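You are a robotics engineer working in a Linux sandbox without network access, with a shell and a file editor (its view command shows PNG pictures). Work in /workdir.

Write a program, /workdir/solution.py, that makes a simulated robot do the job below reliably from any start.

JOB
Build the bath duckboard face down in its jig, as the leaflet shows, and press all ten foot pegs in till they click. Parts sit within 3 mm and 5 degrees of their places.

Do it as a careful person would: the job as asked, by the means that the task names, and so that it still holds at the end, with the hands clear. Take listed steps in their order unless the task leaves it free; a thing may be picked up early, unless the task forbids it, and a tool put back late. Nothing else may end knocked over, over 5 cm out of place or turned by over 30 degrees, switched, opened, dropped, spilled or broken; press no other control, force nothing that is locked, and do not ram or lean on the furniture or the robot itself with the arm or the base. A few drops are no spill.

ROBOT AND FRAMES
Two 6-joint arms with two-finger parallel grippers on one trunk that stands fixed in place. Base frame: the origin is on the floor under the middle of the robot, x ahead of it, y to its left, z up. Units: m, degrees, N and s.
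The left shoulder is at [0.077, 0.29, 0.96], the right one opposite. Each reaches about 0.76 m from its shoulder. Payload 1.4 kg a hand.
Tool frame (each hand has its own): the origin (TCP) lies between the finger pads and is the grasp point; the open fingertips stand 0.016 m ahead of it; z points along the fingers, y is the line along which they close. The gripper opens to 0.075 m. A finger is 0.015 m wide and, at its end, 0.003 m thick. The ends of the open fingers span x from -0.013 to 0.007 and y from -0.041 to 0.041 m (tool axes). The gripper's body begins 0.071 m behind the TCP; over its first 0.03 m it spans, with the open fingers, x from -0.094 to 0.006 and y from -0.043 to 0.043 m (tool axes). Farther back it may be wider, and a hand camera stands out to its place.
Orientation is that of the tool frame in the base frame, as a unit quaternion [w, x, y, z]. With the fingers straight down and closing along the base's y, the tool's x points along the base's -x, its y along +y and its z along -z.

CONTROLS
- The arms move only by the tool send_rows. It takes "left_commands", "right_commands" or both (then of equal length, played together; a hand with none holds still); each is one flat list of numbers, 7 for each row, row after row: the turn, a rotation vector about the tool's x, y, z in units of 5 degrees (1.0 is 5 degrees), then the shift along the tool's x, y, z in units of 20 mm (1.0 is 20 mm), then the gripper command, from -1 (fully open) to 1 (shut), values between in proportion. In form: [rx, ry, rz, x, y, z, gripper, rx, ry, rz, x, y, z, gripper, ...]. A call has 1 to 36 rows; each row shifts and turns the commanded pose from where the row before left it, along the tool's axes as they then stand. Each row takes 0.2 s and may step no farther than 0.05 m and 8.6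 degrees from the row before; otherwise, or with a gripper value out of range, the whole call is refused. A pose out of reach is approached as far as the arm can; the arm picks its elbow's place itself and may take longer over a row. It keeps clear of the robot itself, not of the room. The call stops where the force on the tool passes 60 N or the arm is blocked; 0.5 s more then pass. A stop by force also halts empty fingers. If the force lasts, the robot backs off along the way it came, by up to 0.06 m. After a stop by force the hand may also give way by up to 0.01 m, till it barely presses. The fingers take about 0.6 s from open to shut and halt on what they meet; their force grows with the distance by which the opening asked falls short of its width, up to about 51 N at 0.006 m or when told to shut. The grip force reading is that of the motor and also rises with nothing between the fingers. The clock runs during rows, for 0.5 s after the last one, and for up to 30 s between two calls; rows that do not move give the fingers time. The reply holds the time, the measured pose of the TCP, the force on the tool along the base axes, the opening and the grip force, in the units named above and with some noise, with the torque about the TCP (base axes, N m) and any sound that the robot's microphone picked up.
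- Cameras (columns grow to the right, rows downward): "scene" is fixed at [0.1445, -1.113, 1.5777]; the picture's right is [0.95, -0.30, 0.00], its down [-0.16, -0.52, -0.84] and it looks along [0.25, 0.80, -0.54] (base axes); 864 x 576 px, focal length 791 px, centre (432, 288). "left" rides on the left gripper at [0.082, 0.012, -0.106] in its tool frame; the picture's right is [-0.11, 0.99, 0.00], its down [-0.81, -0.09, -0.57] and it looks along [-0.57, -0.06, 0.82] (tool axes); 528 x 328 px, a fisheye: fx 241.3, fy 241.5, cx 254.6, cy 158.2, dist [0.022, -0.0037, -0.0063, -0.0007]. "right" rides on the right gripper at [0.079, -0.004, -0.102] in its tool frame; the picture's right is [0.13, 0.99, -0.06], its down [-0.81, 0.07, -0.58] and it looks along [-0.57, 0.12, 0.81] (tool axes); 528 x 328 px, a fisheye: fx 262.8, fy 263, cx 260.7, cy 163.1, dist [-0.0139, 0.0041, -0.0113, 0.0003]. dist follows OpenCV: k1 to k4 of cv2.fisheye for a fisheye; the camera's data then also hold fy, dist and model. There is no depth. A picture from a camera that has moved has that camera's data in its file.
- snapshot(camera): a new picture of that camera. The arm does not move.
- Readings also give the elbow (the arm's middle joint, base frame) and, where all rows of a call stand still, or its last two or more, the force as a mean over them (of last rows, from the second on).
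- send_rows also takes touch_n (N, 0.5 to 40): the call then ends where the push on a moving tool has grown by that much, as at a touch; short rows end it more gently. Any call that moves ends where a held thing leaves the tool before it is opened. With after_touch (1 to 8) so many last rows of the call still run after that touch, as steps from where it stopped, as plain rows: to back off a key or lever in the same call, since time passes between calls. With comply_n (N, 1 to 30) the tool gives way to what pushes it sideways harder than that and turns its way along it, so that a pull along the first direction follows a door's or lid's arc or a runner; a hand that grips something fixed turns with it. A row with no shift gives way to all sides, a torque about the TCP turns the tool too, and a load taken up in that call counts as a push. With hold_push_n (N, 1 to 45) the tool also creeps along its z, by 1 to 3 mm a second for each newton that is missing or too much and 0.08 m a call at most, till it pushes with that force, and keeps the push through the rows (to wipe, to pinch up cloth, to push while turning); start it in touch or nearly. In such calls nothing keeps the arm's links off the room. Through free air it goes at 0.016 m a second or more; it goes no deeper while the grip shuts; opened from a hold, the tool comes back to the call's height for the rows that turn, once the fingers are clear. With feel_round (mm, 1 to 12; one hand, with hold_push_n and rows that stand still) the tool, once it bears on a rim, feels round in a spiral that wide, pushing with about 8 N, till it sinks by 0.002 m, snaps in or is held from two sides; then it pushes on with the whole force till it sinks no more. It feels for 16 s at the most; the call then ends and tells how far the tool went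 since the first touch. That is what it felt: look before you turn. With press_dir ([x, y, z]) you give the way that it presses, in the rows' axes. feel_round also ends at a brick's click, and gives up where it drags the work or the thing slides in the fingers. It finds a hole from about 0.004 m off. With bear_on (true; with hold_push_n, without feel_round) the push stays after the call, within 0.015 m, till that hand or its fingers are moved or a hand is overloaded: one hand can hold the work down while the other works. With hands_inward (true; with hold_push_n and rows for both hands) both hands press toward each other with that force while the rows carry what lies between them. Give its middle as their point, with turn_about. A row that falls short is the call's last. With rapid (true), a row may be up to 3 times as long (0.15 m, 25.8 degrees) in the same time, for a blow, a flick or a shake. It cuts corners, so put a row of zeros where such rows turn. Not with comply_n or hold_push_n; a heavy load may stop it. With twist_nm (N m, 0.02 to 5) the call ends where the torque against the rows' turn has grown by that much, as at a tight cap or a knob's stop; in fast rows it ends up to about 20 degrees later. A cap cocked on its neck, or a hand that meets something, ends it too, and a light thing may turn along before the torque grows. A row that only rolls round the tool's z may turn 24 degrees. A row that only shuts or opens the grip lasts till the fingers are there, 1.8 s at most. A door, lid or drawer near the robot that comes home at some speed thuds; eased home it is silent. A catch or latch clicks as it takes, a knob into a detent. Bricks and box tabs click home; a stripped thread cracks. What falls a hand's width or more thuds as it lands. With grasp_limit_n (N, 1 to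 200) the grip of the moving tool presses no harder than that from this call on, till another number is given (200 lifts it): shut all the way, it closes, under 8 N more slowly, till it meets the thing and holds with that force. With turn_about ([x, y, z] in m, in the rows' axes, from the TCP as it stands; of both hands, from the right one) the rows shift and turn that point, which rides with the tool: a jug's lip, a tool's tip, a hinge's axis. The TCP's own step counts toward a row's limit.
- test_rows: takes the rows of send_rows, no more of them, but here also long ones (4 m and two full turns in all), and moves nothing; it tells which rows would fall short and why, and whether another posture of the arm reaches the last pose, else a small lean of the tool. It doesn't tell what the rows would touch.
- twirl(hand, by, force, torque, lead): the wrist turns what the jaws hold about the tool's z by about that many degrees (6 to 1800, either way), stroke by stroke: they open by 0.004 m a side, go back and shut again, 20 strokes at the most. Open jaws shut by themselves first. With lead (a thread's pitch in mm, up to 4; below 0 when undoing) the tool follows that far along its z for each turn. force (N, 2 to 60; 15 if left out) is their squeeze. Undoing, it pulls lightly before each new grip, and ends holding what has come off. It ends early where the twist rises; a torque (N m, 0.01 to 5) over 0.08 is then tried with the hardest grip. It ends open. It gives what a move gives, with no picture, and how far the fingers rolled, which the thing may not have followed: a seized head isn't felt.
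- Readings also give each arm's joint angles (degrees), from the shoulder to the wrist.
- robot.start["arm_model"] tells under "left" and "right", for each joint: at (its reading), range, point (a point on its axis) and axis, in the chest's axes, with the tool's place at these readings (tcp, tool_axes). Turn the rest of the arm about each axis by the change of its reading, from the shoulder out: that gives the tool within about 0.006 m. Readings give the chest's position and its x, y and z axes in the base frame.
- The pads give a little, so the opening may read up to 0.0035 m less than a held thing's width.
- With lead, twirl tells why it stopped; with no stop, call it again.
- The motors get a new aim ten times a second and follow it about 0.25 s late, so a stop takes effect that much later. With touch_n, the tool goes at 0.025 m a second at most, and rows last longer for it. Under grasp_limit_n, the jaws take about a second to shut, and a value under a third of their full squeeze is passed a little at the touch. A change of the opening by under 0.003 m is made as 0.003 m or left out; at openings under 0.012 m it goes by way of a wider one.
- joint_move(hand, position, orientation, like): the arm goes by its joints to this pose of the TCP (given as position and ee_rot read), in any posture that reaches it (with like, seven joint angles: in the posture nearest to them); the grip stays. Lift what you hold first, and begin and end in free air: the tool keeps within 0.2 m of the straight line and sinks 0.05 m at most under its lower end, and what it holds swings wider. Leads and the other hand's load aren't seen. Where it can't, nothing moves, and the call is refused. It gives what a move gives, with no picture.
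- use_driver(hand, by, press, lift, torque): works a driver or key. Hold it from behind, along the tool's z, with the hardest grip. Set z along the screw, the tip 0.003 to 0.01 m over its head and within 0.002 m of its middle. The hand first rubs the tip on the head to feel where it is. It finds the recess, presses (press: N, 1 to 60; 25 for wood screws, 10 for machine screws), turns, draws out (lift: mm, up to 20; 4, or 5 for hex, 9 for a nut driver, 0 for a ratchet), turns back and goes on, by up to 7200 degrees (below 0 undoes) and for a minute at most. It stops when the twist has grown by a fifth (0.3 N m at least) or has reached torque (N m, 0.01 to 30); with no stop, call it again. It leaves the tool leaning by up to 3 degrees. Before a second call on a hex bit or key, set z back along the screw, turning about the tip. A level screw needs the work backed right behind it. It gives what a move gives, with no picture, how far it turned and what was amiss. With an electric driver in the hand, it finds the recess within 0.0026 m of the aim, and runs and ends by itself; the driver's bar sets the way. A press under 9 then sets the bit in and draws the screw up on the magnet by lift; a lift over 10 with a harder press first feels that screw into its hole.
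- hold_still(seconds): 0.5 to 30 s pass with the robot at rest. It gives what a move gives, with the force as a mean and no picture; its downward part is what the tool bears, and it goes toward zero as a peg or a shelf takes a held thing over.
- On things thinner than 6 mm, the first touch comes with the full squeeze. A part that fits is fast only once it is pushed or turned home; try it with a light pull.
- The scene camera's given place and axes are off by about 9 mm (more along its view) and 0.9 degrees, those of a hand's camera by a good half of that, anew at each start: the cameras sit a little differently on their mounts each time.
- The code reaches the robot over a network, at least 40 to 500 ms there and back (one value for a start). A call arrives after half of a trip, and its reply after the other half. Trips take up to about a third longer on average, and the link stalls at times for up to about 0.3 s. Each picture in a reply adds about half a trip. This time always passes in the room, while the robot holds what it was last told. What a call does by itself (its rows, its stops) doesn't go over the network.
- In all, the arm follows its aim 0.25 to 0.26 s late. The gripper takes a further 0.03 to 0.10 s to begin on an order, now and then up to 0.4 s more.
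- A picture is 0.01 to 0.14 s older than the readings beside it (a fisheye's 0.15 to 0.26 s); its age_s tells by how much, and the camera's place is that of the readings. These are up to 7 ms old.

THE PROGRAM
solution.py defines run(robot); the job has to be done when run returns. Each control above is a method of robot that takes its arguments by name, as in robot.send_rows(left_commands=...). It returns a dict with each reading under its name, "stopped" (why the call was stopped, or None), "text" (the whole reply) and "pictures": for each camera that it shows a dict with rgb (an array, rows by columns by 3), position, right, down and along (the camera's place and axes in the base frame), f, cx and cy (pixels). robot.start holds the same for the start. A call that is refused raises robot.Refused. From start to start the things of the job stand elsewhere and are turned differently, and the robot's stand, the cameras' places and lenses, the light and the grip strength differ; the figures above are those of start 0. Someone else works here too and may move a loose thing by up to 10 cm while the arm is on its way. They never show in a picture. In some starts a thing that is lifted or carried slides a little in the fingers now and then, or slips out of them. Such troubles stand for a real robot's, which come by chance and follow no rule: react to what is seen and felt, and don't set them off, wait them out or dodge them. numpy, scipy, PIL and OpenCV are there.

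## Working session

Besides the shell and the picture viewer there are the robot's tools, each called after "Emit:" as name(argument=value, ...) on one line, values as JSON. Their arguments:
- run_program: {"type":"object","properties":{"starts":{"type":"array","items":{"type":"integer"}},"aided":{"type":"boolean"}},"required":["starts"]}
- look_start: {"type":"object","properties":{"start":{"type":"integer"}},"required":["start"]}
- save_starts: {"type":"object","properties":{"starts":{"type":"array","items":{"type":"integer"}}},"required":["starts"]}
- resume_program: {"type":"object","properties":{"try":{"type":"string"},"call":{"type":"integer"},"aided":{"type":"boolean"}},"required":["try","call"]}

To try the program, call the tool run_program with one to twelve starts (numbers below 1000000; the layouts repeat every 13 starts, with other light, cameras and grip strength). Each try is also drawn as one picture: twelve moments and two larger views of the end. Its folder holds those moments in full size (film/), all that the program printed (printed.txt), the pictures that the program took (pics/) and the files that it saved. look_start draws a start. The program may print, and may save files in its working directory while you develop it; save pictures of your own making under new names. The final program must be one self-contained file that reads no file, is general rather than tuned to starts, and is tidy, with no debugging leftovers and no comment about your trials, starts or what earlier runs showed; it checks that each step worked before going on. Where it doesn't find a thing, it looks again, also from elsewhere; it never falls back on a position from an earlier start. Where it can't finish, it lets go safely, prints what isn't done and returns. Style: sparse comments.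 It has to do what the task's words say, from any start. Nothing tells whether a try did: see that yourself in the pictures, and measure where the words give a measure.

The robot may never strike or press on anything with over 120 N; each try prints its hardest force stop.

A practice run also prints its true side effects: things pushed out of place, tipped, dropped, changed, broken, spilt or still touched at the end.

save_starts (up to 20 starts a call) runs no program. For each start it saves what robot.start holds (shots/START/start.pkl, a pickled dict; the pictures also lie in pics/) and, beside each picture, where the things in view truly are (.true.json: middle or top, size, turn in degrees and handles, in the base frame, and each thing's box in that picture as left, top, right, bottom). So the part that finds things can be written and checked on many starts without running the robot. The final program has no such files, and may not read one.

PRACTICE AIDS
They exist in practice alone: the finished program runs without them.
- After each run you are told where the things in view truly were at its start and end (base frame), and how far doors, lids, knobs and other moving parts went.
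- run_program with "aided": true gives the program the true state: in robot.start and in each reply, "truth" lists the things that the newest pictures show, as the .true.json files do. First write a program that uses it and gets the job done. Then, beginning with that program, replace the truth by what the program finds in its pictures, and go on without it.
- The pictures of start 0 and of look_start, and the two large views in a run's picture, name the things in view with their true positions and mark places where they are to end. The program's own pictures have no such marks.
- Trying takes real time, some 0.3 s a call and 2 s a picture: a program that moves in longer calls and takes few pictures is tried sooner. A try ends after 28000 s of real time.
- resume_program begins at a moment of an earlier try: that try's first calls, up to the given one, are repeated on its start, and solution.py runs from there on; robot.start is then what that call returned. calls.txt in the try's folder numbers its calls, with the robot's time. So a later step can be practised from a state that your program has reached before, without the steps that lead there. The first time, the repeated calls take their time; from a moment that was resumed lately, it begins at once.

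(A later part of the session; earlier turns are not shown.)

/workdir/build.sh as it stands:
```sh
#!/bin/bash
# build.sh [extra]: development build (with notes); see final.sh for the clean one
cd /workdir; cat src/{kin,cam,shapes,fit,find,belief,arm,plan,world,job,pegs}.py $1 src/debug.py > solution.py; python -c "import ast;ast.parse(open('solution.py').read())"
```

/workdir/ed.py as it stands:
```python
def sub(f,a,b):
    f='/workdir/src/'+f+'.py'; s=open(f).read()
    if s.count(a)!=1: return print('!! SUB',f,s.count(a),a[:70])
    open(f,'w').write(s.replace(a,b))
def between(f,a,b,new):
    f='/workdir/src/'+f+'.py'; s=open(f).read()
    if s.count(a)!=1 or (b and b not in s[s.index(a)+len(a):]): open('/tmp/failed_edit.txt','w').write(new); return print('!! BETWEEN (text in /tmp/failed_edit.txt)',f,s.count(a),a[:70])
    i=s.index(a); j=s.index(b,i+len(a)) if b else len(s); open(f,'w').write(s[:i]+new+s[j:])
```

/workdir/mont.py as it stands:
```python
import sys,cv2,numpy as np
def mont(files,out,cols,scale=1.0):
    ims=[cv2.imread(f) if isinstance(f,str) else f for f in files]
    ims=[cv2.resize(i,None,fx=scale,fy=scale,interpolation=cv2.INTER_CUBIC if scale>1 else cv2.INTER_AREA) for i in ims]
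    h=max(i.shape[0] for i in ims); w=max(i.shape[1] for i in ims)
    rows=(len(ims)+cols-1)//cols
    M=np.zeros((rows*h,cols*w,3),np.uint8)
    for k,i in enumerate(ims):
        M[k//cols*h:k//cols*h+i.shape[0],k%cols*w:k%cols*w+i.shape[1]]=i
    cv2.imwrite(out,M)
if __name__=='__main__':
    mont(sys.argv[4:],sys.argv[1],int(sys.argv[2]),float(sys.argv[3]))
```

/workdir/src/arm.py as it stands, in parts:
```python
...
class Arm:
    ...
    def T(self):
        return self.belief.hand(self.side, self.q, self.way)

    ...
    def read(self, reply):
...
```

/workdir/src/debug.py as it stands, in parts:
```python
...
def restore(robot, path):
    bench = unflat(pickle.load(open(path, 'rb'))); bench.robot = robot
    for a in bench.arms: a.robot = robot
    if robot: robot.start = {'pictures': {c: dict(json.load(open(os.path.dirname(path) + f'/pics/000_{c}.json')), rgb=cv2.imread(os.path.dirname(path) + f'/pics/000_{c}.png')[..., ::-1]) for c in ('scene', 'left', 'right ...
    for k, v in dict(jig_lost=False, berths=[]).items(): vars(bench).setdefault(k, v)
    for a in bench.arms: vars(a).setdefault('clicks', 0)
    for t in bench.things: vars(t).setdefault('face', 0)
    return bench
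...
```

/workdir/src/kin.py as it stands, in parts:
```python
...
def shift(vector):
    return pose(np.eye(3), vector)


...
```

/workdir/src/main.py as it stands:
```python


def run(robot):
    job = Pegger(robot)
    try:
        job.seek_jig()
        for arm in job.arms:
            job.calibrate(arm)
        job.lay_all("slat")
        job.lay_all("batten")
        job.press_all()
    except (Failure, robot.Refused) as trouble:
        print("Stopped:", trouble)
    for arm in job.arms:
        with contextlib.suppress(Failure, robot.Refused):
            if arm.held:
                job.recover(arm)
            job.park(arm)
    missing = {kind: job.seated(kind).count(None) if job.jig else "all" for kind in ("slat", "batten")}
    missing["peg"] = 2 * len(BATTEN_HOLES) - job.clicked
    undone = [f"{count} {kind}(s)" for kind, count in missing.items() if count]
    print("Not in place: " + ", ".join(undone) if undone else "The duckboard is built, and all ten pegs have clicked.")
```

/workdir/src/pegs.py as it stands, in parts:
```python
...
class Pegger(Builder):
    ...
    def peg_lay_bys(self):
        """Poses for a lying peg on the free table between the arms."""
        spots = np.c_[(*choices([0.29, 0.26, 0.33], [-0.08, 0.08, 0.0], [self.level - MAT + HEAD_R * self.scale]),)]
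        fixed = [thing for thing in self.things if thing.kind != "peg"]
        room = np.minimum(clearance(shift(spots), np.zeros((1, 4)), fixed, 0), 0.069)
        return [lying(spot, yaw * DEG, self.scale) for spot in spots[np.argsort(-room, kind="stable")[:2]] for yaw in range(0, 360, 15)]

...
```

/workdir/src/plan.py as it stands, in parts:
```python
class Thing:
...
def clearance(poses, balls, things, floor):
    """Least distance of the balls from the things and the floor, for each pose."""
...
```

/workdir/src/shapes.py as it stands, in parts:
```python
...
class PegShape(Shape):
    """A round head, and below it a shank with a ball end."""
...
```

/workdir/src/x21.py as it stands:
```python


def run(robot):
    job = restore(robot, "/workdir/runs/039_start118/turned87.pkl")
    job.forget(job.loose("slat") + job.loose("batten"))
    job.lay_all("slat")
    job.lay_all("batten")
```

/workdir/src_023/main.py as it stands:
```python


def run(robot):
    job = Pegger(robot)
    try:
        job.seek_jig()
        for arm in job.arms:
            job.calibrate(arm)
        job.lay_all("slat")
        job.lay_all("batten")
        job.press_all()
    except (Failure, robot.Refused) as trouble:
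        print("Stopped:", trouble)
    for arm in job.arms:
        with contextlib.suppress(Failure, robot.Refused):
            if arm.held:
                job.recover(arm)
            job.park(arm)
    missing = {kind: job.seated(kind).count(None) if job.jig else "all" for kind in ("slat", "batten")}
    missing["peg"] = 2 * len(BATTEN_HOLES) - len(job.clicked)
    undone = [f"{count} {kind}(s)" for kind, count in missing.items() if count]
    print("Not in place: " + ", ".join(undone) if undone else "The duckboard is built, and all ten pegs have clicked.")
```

```bash
cd /workdir && cat > e1.py <<'EOF'
from ed import *
sub('pegs','''        room = np.minimum(clearance(shift(spots), np.zeros((1, 4)), fixed, 0), 0.069)
''','''        room = np.minimum(*(np.minimum(clearance(shift(spots), np.zeros((1, 4)), things, 0) - enough, 0)
                            for things, enough in ((fixed, 0.069), (self.things, 0.04))))
''')
EOF
python e1.py && cat src/plan.py src/arm.py && ./build.sh src/x21.py && echo built
```

```text
class Thing:
    def __init__(self, kind, shape, T, face=0):
        self.kind, self.shape, self.T, self.face = kind, shape, T, face
        self.doubt, self.sure = None, True

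    @property
    def place(self):
        return self.T[:3, 3]

    def lumps(self):
        """Short convex pieces that together cover it."""
        pieces = []
        for box in self.shape.boxes:
            count = int(box[3] / 0.012) + 1
            pieces += [apply(self.T, box[:3] + box[3:] * ([2 * k + 1 - count, 0, 0] + CORNERS) / [count, 1, 1])
                       for k in range(count)]
        return pieces


def solid(size, T):
    shape = Shape()
    shape.box([0, 0, 0], size, ANY, 1.0)
    return Thing("furniture", shape.done(), T)


def hand_balls(width):
    """Points (tool frame) with radii that outline the hand, its camera and its wrist."""
    balls = []
    for z in (16, 12, 7, 2, -4, -11, -20, -30, -41, -52):
        back, thick = np.interp(-z, [-16, 11, 52], [-6, -30, -68]), np.interp(-z, [-16, 11, 52], [3, 7.7, 24.5])
        for x, y in itertools.product(np.linspace(7, back, 3 if z > 5 else 5), (0, thick)):
            balls += [[x, side * (500 * width + y), z, 0 if z > 0 else 2] for side in (-1, 1)]
    balls += [[x, y, -73, 7] for x in (-92, -45, 4) for y in np.linspace(-45, 45, 7)]
    balls += [[79, y, -120, 22] for y in (-6, 14)] + [[40, 0, -135, 12], [-44, 0, -120, 45], [-44, 0, -190, 50]]
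    return np.array(balls) / 1000


def clearance(poses, balls, things, floor):
    """Least distance of the balls from the things and the floor, for each pose."""
    points = apply(poses, balls[:, :3])
    gaps = np.minimum(points[..., 2] - floor, 0.1)
    for thing in things:
        local = apply(inv(thing.T), points)
        near = (np.abs(local) < (np.abs(thing.shape.boxes[:, :3]) + thing.shape.boxes[:, 3:]).max(0) + 0.07).all(-1)
        gaps[near] = np.minimum(gaps[near], thing.shape.distance(local[near]))
    return (gaps - balls[:, 3]).min(-1, initial=0.1)


def strain(arm, poses, lift=0.04):
    """A cost that grows near the joints' limits, at these poses and just above them."""
    room = np.inf
    for q in (arm.motors(poses), arm.motors(shift(lift * UP) @ poses)):
        room = np.minimum(room, np.minimum(q - LOWEST, HIGHEST - q))
    cost = (np.maximum(1 - room / (np.array([10, 10, 22, 10, 15, 15]) * DEG), 0) ** 2).sum(-1)
    return np.where(room.min(-1) > 1.5 * DEG, 2 * cost, np.inf)


def crowding(gap, wanted=0.003):
    return np.where(gap > -0.0015, 3 * np.maximum(1 - gap / wanted, 0) ** 2, np.inf)


def cheapest(costs, extra):
    """Index and cost of the best choice; the dear extra cost is worked out only as far as needed."""
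    order = np.argsort(costs)[:np.isfinite(costs).sum()]
    best, least = None, np.inf
    for first in range(0, min(len(order), 3000), 100):
        some = order[first:first + 100]
        if costs[some[0]] >= least:
            break
        total = costs[some] + extra(some)
        if total.min() < least:
            best, least = some[total.argmin()], total.min()
    return best, least


def choices(*axes):
    return [axis.ravel() for axis in np.meshgrid(*axes, indexing="ij")]


def fingertips(width):
    return np.array([[x, side * width / 2, 0.016] for x in (-0.005, 0.007) for side in (-1, 1)])


def tips_at(R, middle, lowest, width):
    """Tool poses with the pads' ends over a point and the lowest fingertip corner at a height."""
    T = pose(R, middle - R @ PADS)
    T[..., 2, 3] = lowest - (R[..., 2, :] @ fingertips(width).T).min(-1)
    return T


OPEN = 0.075
STIFFNESS = np.array([80, 80, 80, 10, 10, 10])
DITHER = np.array([0.52, 0.85, -0.72, 0.6, -0.55, 0.4]) * DEG
FRICTION = np.array([0.25, 1.0, 0.45, 0.35, 0.5, 0.3]) * DEG
FADE = np.linspace(2.5, 0.9, 10)
LONGEST_LEAD, WIDEST_LEAD = 0.22, 37 * DEG  # a call that ends farther from its command counts as blocked
PADS = np.array([0.001, 0, 0.011])


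class Failure(Exception):
    """A step did not work out."""


class Arm:
    """Moves one arm by true poses. A fading dither frees its joints from their friction."""

    def __init__(self, robot, side, belief):
        self.robot, self.side, self.belief = robot, side, belief
        self.q, self.bias, self.way = np.zeros(6), np.zeros(6), np.zeros(6)
        self.read(robot.start)
        self.aim = forward(side, self.q)
        self.opening, self.goal = OPEN, self.q
        self.held, self.hold, self.adrift, self.clicks = None, None, False, 0

    @property
    def T(self):
        return self.belief.hand(self.side, self.q, self.way)

    def motors(self, T):
        return self.belief.motors(self.side, T)

    def read(self, reply):
        angles = np.delete(reply[self.side + "_joint angles"], 2) - [0, 0, 0, 0, 90, 0]
        q = angles * DEG * ([-1, 1, 1, 1, 1, -1] if self.side == "left" else [1, 1, 1, 1, -1, 1])
        T, turn = forward(self.side, q), Rotation.from_quat(np.roll(reply[self.side + "_ee_rot"], -1))
        error = np.r_[reply[self.side + "_position"] - T[:3, 3], rotvec(turn.as_matrix() @ T[:3, :3].T), np.zeros(6)]
        weight = np.repeat([8, 1, 1.3], [3, 3, 6])
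        q += np.linalg.lstsq(np.r_[jacobian(self.side, q), np.eye(6)] * weight[:, None], error * weight, rcond=None)[0]
        self.belief.moved(self.side, np.abs(q - self.q).max())
        self.q, self.width, self.reply = q, reply[self.side + "_grip_width"], reply

    def send(self, commands, **options):
        """Plays joint commands as rows."""
        rows = []
        for q in commands:
            goal = forward(self.side, np.clip(q, LOWEST - 2 * DEG, HIGHEST + 2 * DEG))
            step = six(inv(self.aim) @ goal)
            for left in range(int(max(norm(step[:3]) / (8.4 * DEG), norm(step[3:]) / 0.048)) + 1, 0, -1):
                step = six(inv(self.aim) @ goal) / left
                self.aim = self.aim @ nudge(step)
                rows.append([*step[:3] / (5 * DEG), *step[3:] / 0.02, 1 - 2 * self.opening / OPEN])
        for first in range(0, len(rows), 36):
            self.read(self.robot.send_rows(**{self.side + "_commands": np.ravel(rows[first:first + 36]).tolist()}, **options))
            self.clicks += any(sound in self.reply["text"].partition("heard")[2] for sound in ("snap", "click"))
            if self.reply["stopped"]:
                note("STOP", self.reply["stopped"])
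                self.aim, self.goal, self.adrift = forward(self.side, self.q), self.q, True
                raise Failure(self.reply["stopped"])
            if "out of reach" in self.reply["text"]:
                self.resync()
                raise Failure("a pose was out of reach")

    def resync(self):
        """Makes the commanded pose, which a stop leaves in doubt, a known one again."""
        T = self.aim = forward(self.side, self.q)
        with contextlib.suppress(self.robot.Refused):
            self.read(self.robot.joint_move(hand=self.side, position=T[:3, 3].tolist(),
                                            orientation=np.roll(Rotation.from_matrix(T[:3, :3]).as_quat(), 1).tolist()))
        self.goal, self.bias, self.adrift = self.q, np.zeros(6), False

    def follow(self, path, shake=0.0, fade=True, load=0.0):
        """Runs along motor angles, with a dither on the way and one that fades at the end."""
        sizes = np.r_[np.full(len(path), shake), FADE if fade else [], 0]
        path = np.r_[path, [path[-1]] * (len(sizes) - len(path))]
        self.goal = path[-1]
        self.send(path - self.bias + load + np.outer(sizes * (-1) ** np.arange(len(sizes))[::-1], DITHER))
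        self.way = np.tanh((self.goal + load - self.q) / (0.3 * DEG)) * (not fade)

    def line(self, poses, pace):
        start, path = self.belief.hand(self.side, self.goal), []
        for T in poses:
            step = six(inv(start) @ T)
            count = int(max(norm(step[3:]), 0.15 * norm(step[:3])) / pace) + 1
            path += [start @ nudge(step * k / count) for k in range(1, count + 1)]
            start = T
        return self.motors(np.array(path))

    def glide(self, *poses, pace=0.004, fade=True, push=0.0):
        """Goes through poses in straight lines, bearing down by push newtons."""
        self.follow(self.line(poses, pace), 1.9, fade, -push * jacobian(self.side, self.q)[2] / STIFFNESS)

    def slide(self, T, pace=0.003):
        """Goes straight without a dither, the commands ahead by the joints' friction."""
        path = self.line([T], pace)
        self.way, self.goal = np.tanh((path[-1] - self.goal) / (0.15 * DEG)), path[-1]
        self.send(path - self.bias + FRICTION * self.way)

    def learn(self, gain):
        """In free air, takes note of how far the joints hang off their commands."""
        self.bias = np.clip(self.bias + gain * np.clip(self.q - self.goal, -DEG, DEG), -2 * DEG, 2 * DEG)

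    def settle(self, T):
        self.glide(T, pace=0.006)
        self.learn(0.3)

    def rise(self, height, pace=0.006):
        self.goal = self.q
        self.glide(self.T, shift(height * UP) @ self.T, pace=pace, fade=False)

    def lift(self, height):
        self.goal = self.q
        self.slide(shift(height * UP) @ self.T, 0.005)

    def bear(self, poses, forces, shake=0.0):
        """Presses down by each force for one row, at one pose or at one for each."""
        path = self.motors(poses) + np.zeros((len(forces), 1))
        J = np.array([jacobian(self.side, q, PADS)[:3] for q in path])
        leads = -np.c_[forces] * J[:, 2] / STIFFNESS
        sizes = np.max([norm(J @ leads[..., None], axis=1) / LONGEST_LEAD, leads[:, 1:4].sum(1, keepdims=True) / WIDEST_LEAD], 0)
        dither = np.outer(shake * (-1) ** np.arange(len(forces)), DITHER)
        self.goal = path[-1]
        self.send(np.r_[path + leads / np.maximum(sizes / 1.45, 1) + dither, (path + leads / np.maximum(sizes, 1))[-1:]] - self.bias)

    def grip(self, opening):
        self.opening = opening
        self.send([inverse(self.side, self.aim)] * (2 if opening else 5), grasp_limit_n=200)
built
```

Emit:
resume_program(try="039_start118", call=238)

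```text
start 118: the program ran to its end; ended at 1288 s after 149 calls; force stops 0; side effects: none; picture: runs/042_start118/film.png
truly, at the start (base frame, m): duckboard jig middle [0.559, -0.022, 0.755], turned 5.0 degrees; cypress slat middle [0.572, 0.154, 0.747], turned 175.0 degrees; cypress slat middle [0.56, 0.217, 0.747], turned -178.0 degrees; cypress slat middle [0.57, 0.28, 0.747], turned 1.0 degrees; cypress slat middle [0.571, 0.349, 0.747], turned 177.0 degrees; cypress slat middle [0.574, 0.393, 0.747], turned 178.0 degrees; notched batten middle [0.549, -0.164, 0.749], turned 93.0 degrees; notched batten middle [0.556, -0.234, 0.749], turned 96.0 degrees; foot peg middle [0.458, -0.279, 0.76], turned 37.0 degrees; foot peg middle [0.457, -0.323, 0.76], turned -92.0 degrees; foot peg middle [0.455, -0.367, 0.76], turned -35.0 degrees; foot peg middle [0.502, -0.28, 0.76], turned 60.0 degrees; foot peg middle [0.5, -0.324, 0.76], turned -176.0 degrees; foot peg middle [0.499, -0.368, 0.76], turned 89.0 degrees; foot peg middle [0.628, -0.397, 0.749], turned -9.0 degrees; foot peg middle [0.613, -0.321, 0.749], turned -91.0 degrees
truly, at the end (base frame, m): duckboard jig middle [0.559, -0.022, 0.755], turned 5.0 degrees; cypress slat middle [0.559, -0.022, 0.757], turned -175.0 degrees; cypress slat middle [0.563, -0.061, 0.757], turned -175.0 degrees; cypress slat middle [0.567, -0.101, 0.757], turned -175.0 degrees; cypress slat middle [0.555, 0.017, 0.757], turned -175.0 degrees; cypress slat middle [0.552, 0.057, 0.757], turned 5.0 degrees; notched batten middle [0.62, -0.016, 0.768], turned -175.0 degrees; notched batten middle [0.498, -0.027, 0.768], turned -175.0 degrees; foot peg middle [0.458, -0.279, 0.76], turned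 37.0 degrees; foot peg middle [0.457, -0.323, 0.76], turned -92.0 degrees; foot peg middle [0.455, -0.367, 0.76], turned -35.0 degrees; foot peg middle [0.502, -0.28, 0.76], turned 60.0 degrees; foot peg middle [0.5, -0.324, 0.76], turned -176.0 degrees; foot peg middle [0.499, -0.368, 0.76], turned 89.0 degrees; foot peg middle [0.628, -0.398, 0.749], turned -98.0 degrees; foot peg middle [0.613, -0.321, 0.749], turned -179.0 degrees
```

```bash
cd /workdir && python sm.py 042 118 | cut -c1-220 | head -80
```

```text
== 118 
 c4 p1 s4l 0.00 | c27 s4l 0 | c50 s4l 1 m2 z-1.0 | c68 b1r 6 m3 z0.3 | c87 b1l inf | c92 b1l 8 m2 z0.4 | c112 b0l 0 | c133 b0r 0 m2 z-1.0
```

View /workdir/runs/042_start118/film.png

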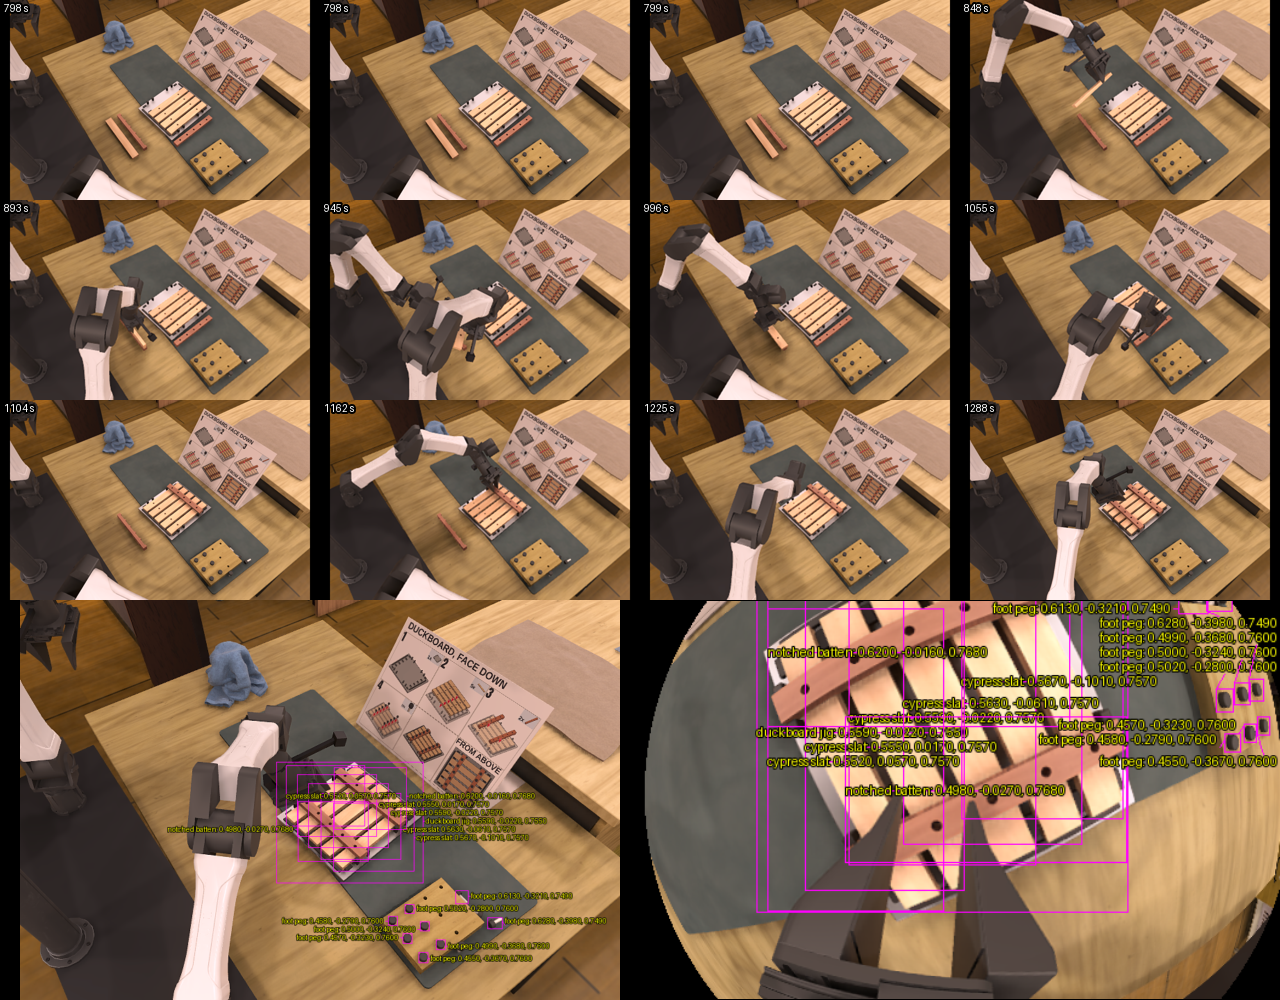

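```bash
cd /workdir && grep -E "^c(8[0-9]|9[0-6]) " runs/042_start118/notes.txt | cut -c1-200
```

```text
c80 t1080 p15   jig right 0.72 34 [-0.11 0.11 0.08 -1.2 0.48 -1.1] 1.43
c80 t1080 p15   slack right 0.74 34 [-0.05 0.02 0.04 -1.1 -0.24 -1.2] 0.33
c80 t1080 p16   refit batten 0.82 65 [-0.04 -0.10 -0.04 0.31 0.05 0.04]
c80 t1080 p16   refit batten 0.82 65 [-0.29 -0.03 -0.01 0.20 0.02 -0.03]
c80 t1080 p16 miss [0.07 0.01 -0.08 0.35 -1.9 9.8]
c82 t1086 p16   jig right 0.66 31 [-0.10 0.06 0.15 -0.98 1.0 -1.1] 1.82
c82 t1086 p16   slack right 0.68 28 [-0.01 0.06 0.12 -0.70 0.26 -1.3] 0.40
c82 t1086 p17   refit batten 0.80 63 [0.03 0.60 0.05 0.04 -0.05 -0.25]
c82 t1086 p17   refit batten 0.80 63 [0.26 -0.02 -0.01 0.00 -0.04 0.01]
c82 t1086 p17 miss [-1.3 -0.07 0.17 1.9 -5.5 3.0]
c84 t1090 p17   jig right 0.64 34 [-0.08 0.16 -0.06 -1.2 0.27 -1.4] 1.82
c84 t1090 p17   slack right 0.62 33 [-0.06 0.08 0.11 -1.5 -0.01 -1.6] 0.56
c84 t1090 p18   refit batten 0.75 59 [0.04 -0.08 -0.12 -0.15 -0.01 0.07]
c84 t1090 p18   refit batten 0.73 58 [0.19 -0.00 -0.02 0.02 -0.04 -0.02]
c84 t1090 p18 miss [-1.0 -0.04 -0.04 -1.2 1.5 -0.53]
c87 t1095 p18   jig right 0.86 32 [-0.29 0.21 -0.08 -1.6 -1.9 -2.2] 3.64
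c87 t1095 p18   slack right 0.81 30 [-0.24 0.10 -0.08 -1.6 -2.1 -2.2] 1.49
c87 t1095 p19   refit batten 0.71 70 [-0.60 0.09 -0.15 -1.7 4.2 0.35]
c87 t1095 p19 LEFT [-0.60 0.09 -0.15 -1.7 4.2 0.35]
c87 t1095 p19 plan batten 1 left inf 0 tilt -25.00 along -0.07 roll 24.00 face 0
c89 t1104 p19   jig scene 0.87 240 [-0.02 -0.00 -0.04 -0.00 -0.09 -0.08] 0.10
c89 t1104 p20 found batten [614.1 -18.6 782.4] 96.49 0.94
c89 t1104 p20 plain batten 1 0.92 [330.4 -4.7 766.1] 90.32
c92 t1115 p20   jig right 0.75 73 [-0.02 0.04 0.02 -0.43 0.06 -0.29] 0.09
c92 t1115 p21 plain batten 1 0.92 [332.2 -0.22 757.8] 90.09
c92 t1115 p21 plan batten 1 left 8.05 0 tilt 45.00 along 0.07 roll 8.00 face 0
c96 t1135 p21   jig left 0.77 77 [-0.03 -0.00 -0.01 -0.16 -0.50 0.10] 0.15
c96 t1135 p22   refit batten 0.91 89 [-6.0 1.5 -1.2 4.9 -2.6 -2.7]
```

```bash
cd /workdir && ./build.sh src/main.py && echo built && python - <<'EOF'
import os
os.chdir('/workdir')
exec(open('dev.py').read())
job = restore(None, 'runs/036_start119/peg3.pkl')
print([T[:3,3].round(3) for T in job.peg_lay_bys()[::24]])
job.things.append(Thing('peg', PegShape(job.scale), job.peg_lay_bys()[30]))
print([T[:3,3].round(3) for T in job.peg_lay_bys()[::24]])
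EOF
```

```text
built
[array([ 0.285, -0.08 ,  0.743]), array([0.285, 0.08 , 0.743])]
[array([ 0.285, -0.08 ,  0.743]), array([0.285, 0.   , 0.743])]
```

Emit:
run_program(starts=[121,122,123,124,125,128,130,131])

```text
start 121: the program ran to its end; ended at 2347 s after 778 calls; force stops 0; side effects: none; picture: runs/043_start121/film.png
truly, at the start (base frame, m): duckboard jig middle [0.484, 0.166, 0.763], turned -84.0 degrees; cypress slat middle [0.459, 0.333, 0.755], turned 179.0 degrees; cypress slat middle [0.472, 0.397, 0.755], turned 10.0 degrees; cypress slat middle [0.45, 0.446, 0.755], turned -172.0 degrees; cypress slat middle [0.441, 0.502, 0.755], turned -178.0 degrees; cypress slat middle [0.404, 0.556, 0.755], turned 3.0 degrees; notched batten middle [0.498, 0.001, 0.757], turned 96.0 degrees; notched batten middle [0.516, -0.045, 0.757], turned 97.0 degrees; foot peg middle [0.44, -0.121, 0.767], turned 165.0 degrees; foot peg middle [0.446, -0.164, 0.767], turned -111.0 degrees; foot peg middle [0.459, -0.227, 0.767], turned 173.0 degrees; foot peg middle [0.469, -0.085, 0.756], turned 47.0 degrees; foot peg middle [0.489, -0.158, 0.767], turned 158.0 degrees; foot peg middle [0.495, -0.202, 0.767], turned 79.0 degrees; foot peg middle [0.652, -0.082, 0.756], turned 165.0 degrees; foot peg middle [0.652, -0.132, 0.756], turned 96.0 degrees
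truly, at the end (base frame, m): duckboard jig middle [0.483, 0.166, 0.763], turned -84.0 degrees; cypress slat middle [0.56, 0.175, 0.764], turned 96.0 degrees; cypress slat middle [0.443, 0.161, 0.764], turned -84.0 degrees; cypress slat middle [0.521, 0.17, 0.764], turned 96.0 degrees; cypress slat middle [0.482, 0.166, 0.764], turned 96.0 degrees; cypress slat middle [0.404, 0.156, 0.764], turned -84.0 degrees; notched batten middle [0.567, 0.114, 0.776], turned 96.0 degrees; notched batten middle [0.475, 0.226, 0.776], turned 96.0 degrees; foot peg middle [0.554, 0.235, 0.778], turned -136.0 degrees; foot peg middle [0.436, 0.221, 0.779], turned -52.0 degrees; foot peg middle [0.411, 0.096, 0.777], turned 114.0 degrees; foot peg middle [0.567, 0.114, 0.779], turned -166.0 degrees; foot peg middle [0.489, 0.105, 0.781], turned 173.0 degrees; foot peg middle [0.45, 0.1, 0.776], turned 128.0 degrees; foot peg middle [0.528, 0.109, 0.78], turned -126.0 degrees; foot peg middle [0.515, 0.23, 0.779], turned 180.0 degrees
Not in place: 1 batten(s), 1 peg(s)

start 122: the program ran to its end; ended at 1315 s after 443 calls; force stops 0; side effects: none; picture: runs/043_start122/film.png
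truly, at the start (base frame, m): duckboard jig middle [0.504, 0.227, 0.757], turned -66.0 degrees; cypress slat middle [0.444, 0.397, 0.749], turned -171.0 degrees; cypress slat middle [0.423, 0.451, 0.749], turned -166.0 degrees; cypress slat middle [0.416, 0.497, 0.749], turned 16.0 degrees; cypress slat middle [0.389, 0.568, 0.749], turned -165.0 degrees; cypress slat middle [0.395, 0.618, 0.749], turned -164.0 degrees; notched batten middle [0.324, 0.06, 0.744], turned -174.0 degrees; notched batten middle [0.531, -0.008, 0.751], turned 102.0 degrees; foot peg middle [0.456, -0.063, 0.762], turned -76.0 degrees; foot peg middle [0.452, -0.127, 0.761], turned -54.0 degrees; foot peg middle [0.459, -0.158, 0.761], turned -19.0 degrees; foot peg middle [0.498, -0.052, 0.762], turned 39.0 degrees; foot peg middle [0.509, -0.095, 0.762], turned -16.0 degrees; foot peg middle [0.525, -0.158, 0.761], turned 144.0 degrees; foot peg middle [0.646, -0.032, 0.751], turned -106.0 degrees; foot peg middle [0.651, -0.105, 0.751], turned 157.0 degrees
truly, at the end (base frame, m): duckboard jig middle [0.503, 0.226, 0.757], turned -66.0 degrees; cypress slat middle [0.538, 0.242, 0.759], turned 114.0 degrees; cypress slat middle [0.502, 0.226, 0.759], turned 114.0 degrees; cypress slat middle [0.575, 0.258, 0.759], turned -66.0 degrees; cypress slat middle [0.43, 0.194, 0.759], turned 114.0 degrees; cypress slat middle [0.466, 0.21, 0.759], turned 114.0 degrees; notched batten middle [0.527, 0.17, 0.77], turned -66.0 degrees; notched batten middle [0.477, 0.281, 0.77], turned 114.0 degrees; foot peg middle [0.563, 0.186, 0.773], turned -57.0 degrees; foot peg middle [0.514, 0.298, 0.773], turned -5.0 degrees; foot peg middle [0.491, 0.154, 0.774], turned 14.0 degrees; foot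 peg middle [0.599, 0.202, 0.773], turned 46.0 degrees; foot peg middle [0.55, 0.314, 0.773], turned 23.0 degrees; foot peg middle [0.455, 0.138, 0.774], turned 103.0 degrees; foot peg middle [0.441, 0.265, 0.774], turned -138.0 degrees; foot peg middle [0.405, 0.25, 0.773], turned -137.0 degrees
The duckboard is built, and all ten pegs have clicked.

start 123: the program ran to its end; ended at 1493 s after 449 calls; force stops 0; side effects: none; picture: runs/043_start123/film.png
truly, at the start (base frame, m): duckboard jig middle [0.512, 0.114, 0.753], turned -84.0 degrees; cypress slat middle [0.495, 0.279, 0.745], turned -180.0 degrees; cypress slat middle [0.517, 0.338, 0.745], turned 178.0 degrees; cypress slat middle [0.489, 0.402, 0.745], turned -180.0 degrees; cypress slat middle [0.498, 0.449, 0.745], turned 180.0 degrees; cypress slat middle [0.491, 0.502, 0.745], turned -178.0 degrees; notched batten middle [0.518, -0.056, 0.747], turned 92.0 degrees; notched batten middle [0.529, -0.097, 0.747], turned -85.0 degrees; foot peg middle [0.431, -0.163, 0.757], turned 97.0 degrees; foot peg middle [0.433, -0.207, 0.757], turned -81.0 degrees; foot peg middle [0.435, -0.251, 0.757], turned -88.0 degrees; foot peg middle [0.474, -0.162, 0.757], turned -51.0 degrees; foot peg middle [0.476, -0.205, 0.757], turned 176.0 degrees; foot peg middle [0.478, -0.249, 0.757], turned -88.0 degrees; foot peg middle [0.652, -0.142, 0.746], turned 171.0 degrees; foot peg middle [0.548, -0.33, 0.739], turned -29.0 degrees
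truly, at the end (base frame, m): duckboard jig middle [0.51, 0.113, 0.753], turned -84.0 degrees; cypress slat middle [0.549, 0.117, 0.754], turned 96.0 degrees; cypress slat middle [0.588, 0.121, 0.754], turned 96.0 degrees; cypress slat middle [0.51, 0.113, 0.754], turned 96.0 degrees; cypress slat middle [0.471, 0.109, 0.754], turned 96.0 degrees; cypress slat middle [0.432, 0.105, 0.754], turned 96.0 degrees; notched batten middle [0.516, 0.053, 0.765], turned 96.0 degrees; notched batten middle [0.503, 0.174, 0.765], turned -84.0 degrees; foot peg middle [0.464, 0.169, 0.769], turned 131.0 degrees; foot peg middle [0.438, 0.044, 0.769], turned -57.0 degrees; foot peg middle [0.556, 0.057, 0.769], turned -64.0 degrees; foot peg middle [0.425, 0.165, 0.768], turned -17.0 degrees; foot peg middle [0.477, 0.049, 0.769], turned -164.0 degrees; foot peg middle [0.516, 0.053, 0.769], turned -59.0 degrees; foot peg middle [0.543, 0.178, 0.769], turned -151.0 degrees; foot peg middle [0.582, 0.182, 0.769], turned -179.0 degrees
The duckboard is built, and all ten pegs have clicked.

start 124: the program ran to its end; ended at 246 s after 92 calls; force stops 0; side effects: none; picture: runs/043_start124/film.png
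truly, at the start (base frame, m): duckboard jig middle [0.534, 0.099, 0.764], turned -95.0 degrees; cypress slat middle [0.525, 0.31, 0.755], turned 6.0 degrees; cypress slat middle [0.511, 0.364, 0.755], turned -178.0 degrees; cypress slat middle [0.519, 0.418, 0.755], turned -175.0 degrees; cypress slat middle [0.506, 0.483, 0.755], turned -3.0 degrees; cypress slat middle [0.424, 0.529, 0.755], turned -2.0 degrees; notched batten middle [0.286, -0.043, 0.749], turned -54.0 degrees; notched batten middle [0.535, -0.103, 0.757], turned 96.0 degrees; foot peg middle [0.414, -0.186, 0.767], turned -77.0 degrees; foot peg middle [0.438, -0.221, 0.768], turned -88.0 degrees; foot peg middle [0.44, -0.267, 0.768], turned 126.0 degrees; foot peg middle [0.481, -0.172, 0.768], turned 11.0 degrees; foot peg middle [0.483, -0.219, 0.768], turned 98.0 degrees; foot peg middle [0.485, -0.265, 0.768], turned -120.0 degrees; foot peg middle [0.64, -0.14, 0.757], turned 122.0 degrees; foot peg middle [0.608, -0.177, 0.757], turned 176.0 degrees
truly, at the end (base frame, m): duckboard jig middle [0.534, 0.099, 0.764], turned -95.0 degrees; cypress slat middle [0.525, 0.31, 0.755], turned 6.0 degrees; cypress slat middle [0.511, 0.364, 0.755], turned -178.0 degrees; cypress slat middle [0.519, 0.418, 0.755], turned -175.0 degrees; cypress slat middle [0.506, 0.482, 0.755], turned -2.0 degrees; cypress slat middle [0.619, 0.091, 0.768], turned 85.0 degrees; notched batten middle [0.286, -0.043, 0.749], turned -54.0 degrees; notched batten middle [0.535, -0.103, 0.757], turned 96.0 degrees; foot peg middle [0.414, -0.186, 0.767], turned -77.0 degrees; foot peg middle [0.438, -0.221, 0.768], turned -88.0 degrees; foot peg middle [0.44, -0.267, 0.768], turned 126.0 degrees; foot peg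 middle [0.481, -0.172, 0.768], turned 11.0 degrees; foot peg middle [0.483, -0.219, 0.768], turned 98.0 degrees; foot peg middle [0.485, -0.265, 0.768], turned -120.0 degrees; foot peg middle [0.64, -0.14, 0.757], turned 32.0 degrees; foot peg middle [0.608, -0.176, 0.757], turned 86.0 degrees
Stopped: not every slat is seated
Not in place: 5 slat(s), 2 batten(s), 10 peg(s)

start 125: the program ran to its end; ended at 1448 s after 450 calls; force stops 0; side effects: none; picture: runs/043_start125/film.png
truly, at the start (base frame, m): duckboard jig middle [0.5, 0.181, 0.753], turned -85.0 degrees; cypress slat middle [0.446, 0.358, 0.745], turned -165.0 degrees; cypress slat middle [0.437, 0.414, 0.745], turned 10.0 degrees; cypress slat middle [0.434, 0.462, 0.745], turned -169.0 degrees; cypress slat middle [0.417, 0.522, 0.745], turned -168.0 degrees; cypress slat middle [0.412, 0.585, 0.745], turned -172.0 degrees; notched batten middle [0.495, -0.005, 0.747], turned 100.0 degrees; notched batten middle [0.304, 0.027, 0.739], turned 175.0 degrees; foot peg middle [0.418, -0.107, 0.758], turned 4.0 degrees; foot peg middle [0.425, -0.152, 0.758], turned 70.0 degrees; foot peg middle [0.431, -0.196, 0.758], turned -159.0 degrees; foot peg middle [0.462, -0.101, 0.758], turned -141.0 degrees; foot peg middle [0.468, -0.145, 0.758], turned -130.0 degrees; foot peg middle [0.475, -0.19, 0.758], turned 155.0 degrees; foot peg middle [0.648, -0.087, 0.747], turned 69.0 degrees; foot peg middle [0.587, -0.05, 0.747], turned -45.0 degrees
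truly, at the end (base frame, m): duckboard jig middle [0.499, 0.181, 0.753], turned -85.0 degrees; cypress slat middle [0.459, 0.177, 0.755], turned 95.0 degrees; cypress slat middle [0.499, 0.181, 0.755], turned -85.0 degrees; cypress slat middle [0.579, 0.187, 0.755], turned -85.0 degrees; cypress slat middle [0.419, 0.174, 0.755], turned 95.0 degrees; cypress slat middle [0.539, 0.184, 0.755], turned 95.0 degrees; notched batten middle [0.493, 0.242, 0.766], turned 95.0 degrees; notched batten middle [0.504, 0.118, 0.766], turned -85.0 degrees; foot peg middle [0.544, 0.122, 0.769], turned 34.0 degrees; foot peg middle [0.414, 0.235, 0.769], turned 110.0 degrees; foot peg middle [0.504, 0.119, 0.77], turned -130.0 degrees; foot peg middle [0.573, 0.249, 0.769], turned -97.0 degrees; foot peg middle [0.454, 0.239, 0.769], turned -99.0 degrees; foot peg middle [0.464, 0.115, 0.77], turned -169.0 degrees; foot peg middle [0.533, 0.246, 0.769], turned 159.0 degrees; foot peg middle [0.584, 0.125, 0.769], turned -129.0 degrees
The duckboard is built, and all ten pegs have clicked.

start 128: the program ran to its end; ended at 1391 s after 449 calls; force stops 0; side effects: none; picture: runs/043_start128/film.png
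truly, at the start (base frame, m): duckboard jig middle [0.513, 0.11, 0.754], turned -90.0 degrees; cypress slat middle [0.521, 0.273, 0.746], turned 178.0 degrees; cypress slat middle [0.449, 0.328, 0.746], turned 3.0 degrees; cypress slat middle [0.503, 0.381, 0.746], turned -177.0 degrees; cypress slat middle [0.494, 0.437, 0.746], turned -174.0 degrees; cypress slat middle [0.498, 0.492, 0.746], turned -177.0 degrees; notched batten middle [0.469, -0.082, 0.748], turned -78.0 degrees; notched batten middle [0.34, 0.07, 0.74], turned 23.0 degrees; foot peg middle [0.437, -0.18, 0.758], turned -90.0 degrees; foot peg middle [0.439, -0.223, 0.758], turned -69.0 degrees; foot peg middle [0.441, -0.267, 0.758], turned 131.0 degrees; foot peg middle [0.48, -0.178, 0.758], turned -31.0 degrees; foot peg middle [0.482, -0.221, 0.758], turned -50.0 degrees; foot peg middle [0.484, -0.265, 0.758], turned 131.0 degrees; foot peg middle [0.632, -0.178, 0.747], turned -160.0 degrees; foot peg middle [0.654, -0.128, 0.747], turned 144.0 degrees
truly, at the end (base frame, m): duckboard jig middle [0.512, 0.109, 0.754], turned -89.0 degrees; cypress slat middle [0.472, 0.108, 0.755], turned 91.0 degrees; cypress slat middle [0.589, 0.109, 0.755], turned 91.0 degrees; cypress slat middle [0.511, 0.108, 0.755], turned 91.0 degrees; cypress slat middle [0.55, 0.109, 0.755], turned -89.0 degrees; cypress slat middle [0.433, 0.108, 0.755], turned 91.0 degrees; notched batten middle [0.51, 0.169, 0.766], turned -89.0 degrees; notched batten middle [0.512, 0.048, 0.766], turned 90.0 degrees; foot peg middle [0.589, 0.17, 0.77], turned -60.0 degrees; foot peg middle [0.512, 0.048, 0.77], turned -40.0 degrees; foot peg middle [0.434, 0.047, 0.77], turned 170.0 degrees; foot peg middle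 [0.551, 0.048, 0.77], turned -5.0 degrees; foot peg middle [0.433, 0.168, 0.769], turned -9.0 degrees; foot peg middle [0.473, 0.047, 0.77], turned 170.0 degrees; foot peg middle [0.511, 0.169, 0.77], turned 90.0 degrees; foot peg middle [0.59, 0.049, 0.77], turned -157.0 degrees
The duckboard is built, and all ten pegs have clicked.

start 130: the program ran to its end; ended at 1324 s after 447 calls; force stops 0; side effects: none; picture: runs/043_start130/film.png
truly, at the start (base frame, m): duckboard jig middle [0.567, 0.061, 0.767], turned -85.0 degrees; cypress slat middle [0.37, 0.131, 0.751], turned -92.0 degrees; cypress slat middle [0.555, 0.273, 0.759], turned 180.0 degrees; cypress slat middle [0.533, 0.326, 0.759], turned 177.0 degrees; cypress slat middle [0.528, 0.405, 0.759], turned -180.0 degrees; cypress slat middle [0.534, 0.454, 0.759], turned -178.0 degrees; notched batten middle [0.54, -0.126, 0.761], turned 86.0 degrees; notched batten middle [0.46, -0.178, 0.761], turned -88.0 degrees; foot peg middle [0.464, -0.247, 0.772], turned -90.0 degrees; foot peg middle [0.466, -0.292, 0.772], turned 45.0 degrees; foot peg middle [0.467, -0.338, 0.772], turned -88.0 degrees; foot peg middle [0.509, -0.245, 0.772], turned 10.0 degrees; foot peg middle [0.51, -0.291, 0.772], turned -132.0 degrees; foot peg middle [0.512, -0.336, 0.772], turned 178.0 degrees; foot peg middle [0.664, -0.231, 0.76], turned 130.0 degrees; foot peg middle [0.629, -0.313, 0.76], turned -108.0 degrees
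truly, at the end (base frame, m): duckboard jig middle [0.566, 0.061, 0.767], turned -85.0 degrees; cypress slat middle [0.606, 0.065, 0.769], turned -85.0 degrees; cypress slat middle [0.566, 0.061, 0.769], turned 95.0 degrees; cypress slat middle [0.525, 0.057, 0.769], turned 95.0 degrees; cypress slat middle [0.647, 0.068, 0.769], turned 95.0 degrees; cypress slat middle [0.484, 0.053, 0.769], turned 95.0 degrees; notched batten middle [0.56, 0.124, 0.78], turned 95.0 degrees; notched batten middle [0.572, -0.002, 0.78], turned -85.0 degrees; foot peg middle [0.571, -0.002, 0.784], turned -71.0 degrees; foot peg middle [0.519, 0.119, 0.783], turned 79.0 degrees; foot peg middle [0.49, -0.01, 0.783], turned -70.0 degrees; foot peg middle [0.531, -0.006, 0.784], turned 30.0 degrees; foot peg middle [0.479, 0.116, 0.783], turned -103.0 degrees; foot peg middle [0.612, 0.002, 0.783], turned -160.0 degrees; foot peg middle [0.6, 0.127, 0.784], turned 175.0 degrees; foot peg middle [0.653, 0.005, 0.783], turned -124.0 degrees
The duckboard is built, and all ten pegs have clicked.

start 131: the program ran to its end; ended at 622 s after 191 calls; force stops 0; side effects: none; picture: runs/043_start131/film.png
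truly, at the start (base frame, m): duckboard jig middle [0.559, -0.022, 0.755], turned 5.0 degrees; cypress slat middle [0.572, 0.154, 0.747], turned 175.0 degrees; cypress slat middle [0.56, 0.217, 0.747], turned -178.0 degrees; cypress slat middle [0.57, 0.28, 0.747], turned 1.0 degrees; cypress slat middle [0.571, 0.349, 0.747], turned 177.0 degrees; cypress slat middle [0.574, 0.393, 0.747], turned 178.0 degrees; notched batten middle [0.549, -0.164, 0.749], turned 93.0 degrees; notched batten middle [0.556, -0.234, 0.749], turned 96.0 degrees; foot peg middle [0.458, -0.279, 0.76], turned 37.0 degrees; foot peg middle [0.457, -0.323, 0.76], turned -92.0 degrees; foot peg middle [0.455, -0.367, 0.76], turned -35.0 degrees; foot peg middle [0.502, -0.28, 0.76], turned 60.0 degrees; foot peg middle [0.5, -0.324, 0.76], turned -176.0 degrees; foot peg middle [0.499, -0.368, 0.76], turned 89.0 degrees; foot peg middle [0.628, -0.397, 0.749], turned -9.0 degrees; foot peg middle [0.613, -0.321, 0.749], turned -91.0 degrees
truly, at the end (base frame, m): duckboard jig middle [0.559, -0.021, 0.755], turned 5.0 degrees; cypress slat middle [0.56, -0.022, 0.757], turned -175.0 degrees; cypress slat middle [0.566, -0.1, 0.757], turned 5.0 degrees; cypress slat middle [0.563, -0.061, 0.757], turned 5.0 degrees; cypress slat middle [0.556, 0.019, 0.757], turned -175.0 degrees; cypress slat middle [0.552, 0.058, 0.757], turned -175.0 degrees; notched batten middle [0.549, -0.164, 0.749], turned 93.0 degrees; notched batten middle [0.556, -0.234, 0.749], turned 96.0 degrees; foot peg middle [0.458, -0.279, 0.76], turned 37.0 degrees; foot peg middle [0.457, -0.323, 0.76], turned -92.0 degrees; foot peg middle [0.455, -0.367, 0.76], turned -35.0 degrees; foot peg middle [0.502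, -0.28, 0.76], turned 60.0 degrees; foot peg middle [0.5, -0.324, 0.76], turned -176.0 degrees; foot peg middle [0.499, -0.368, 0.76], turned 89.0 degrees; foot peg middle [0.628, -0.398, 0.749], turned -98.0 degrees; foot peg middle [0.613, -0.321, 0.749], turned -179.0 degrees
Stopped: not every slat is seated
Not in place: 1 slat(s), 2 batten(s), 10 peg(s)
```

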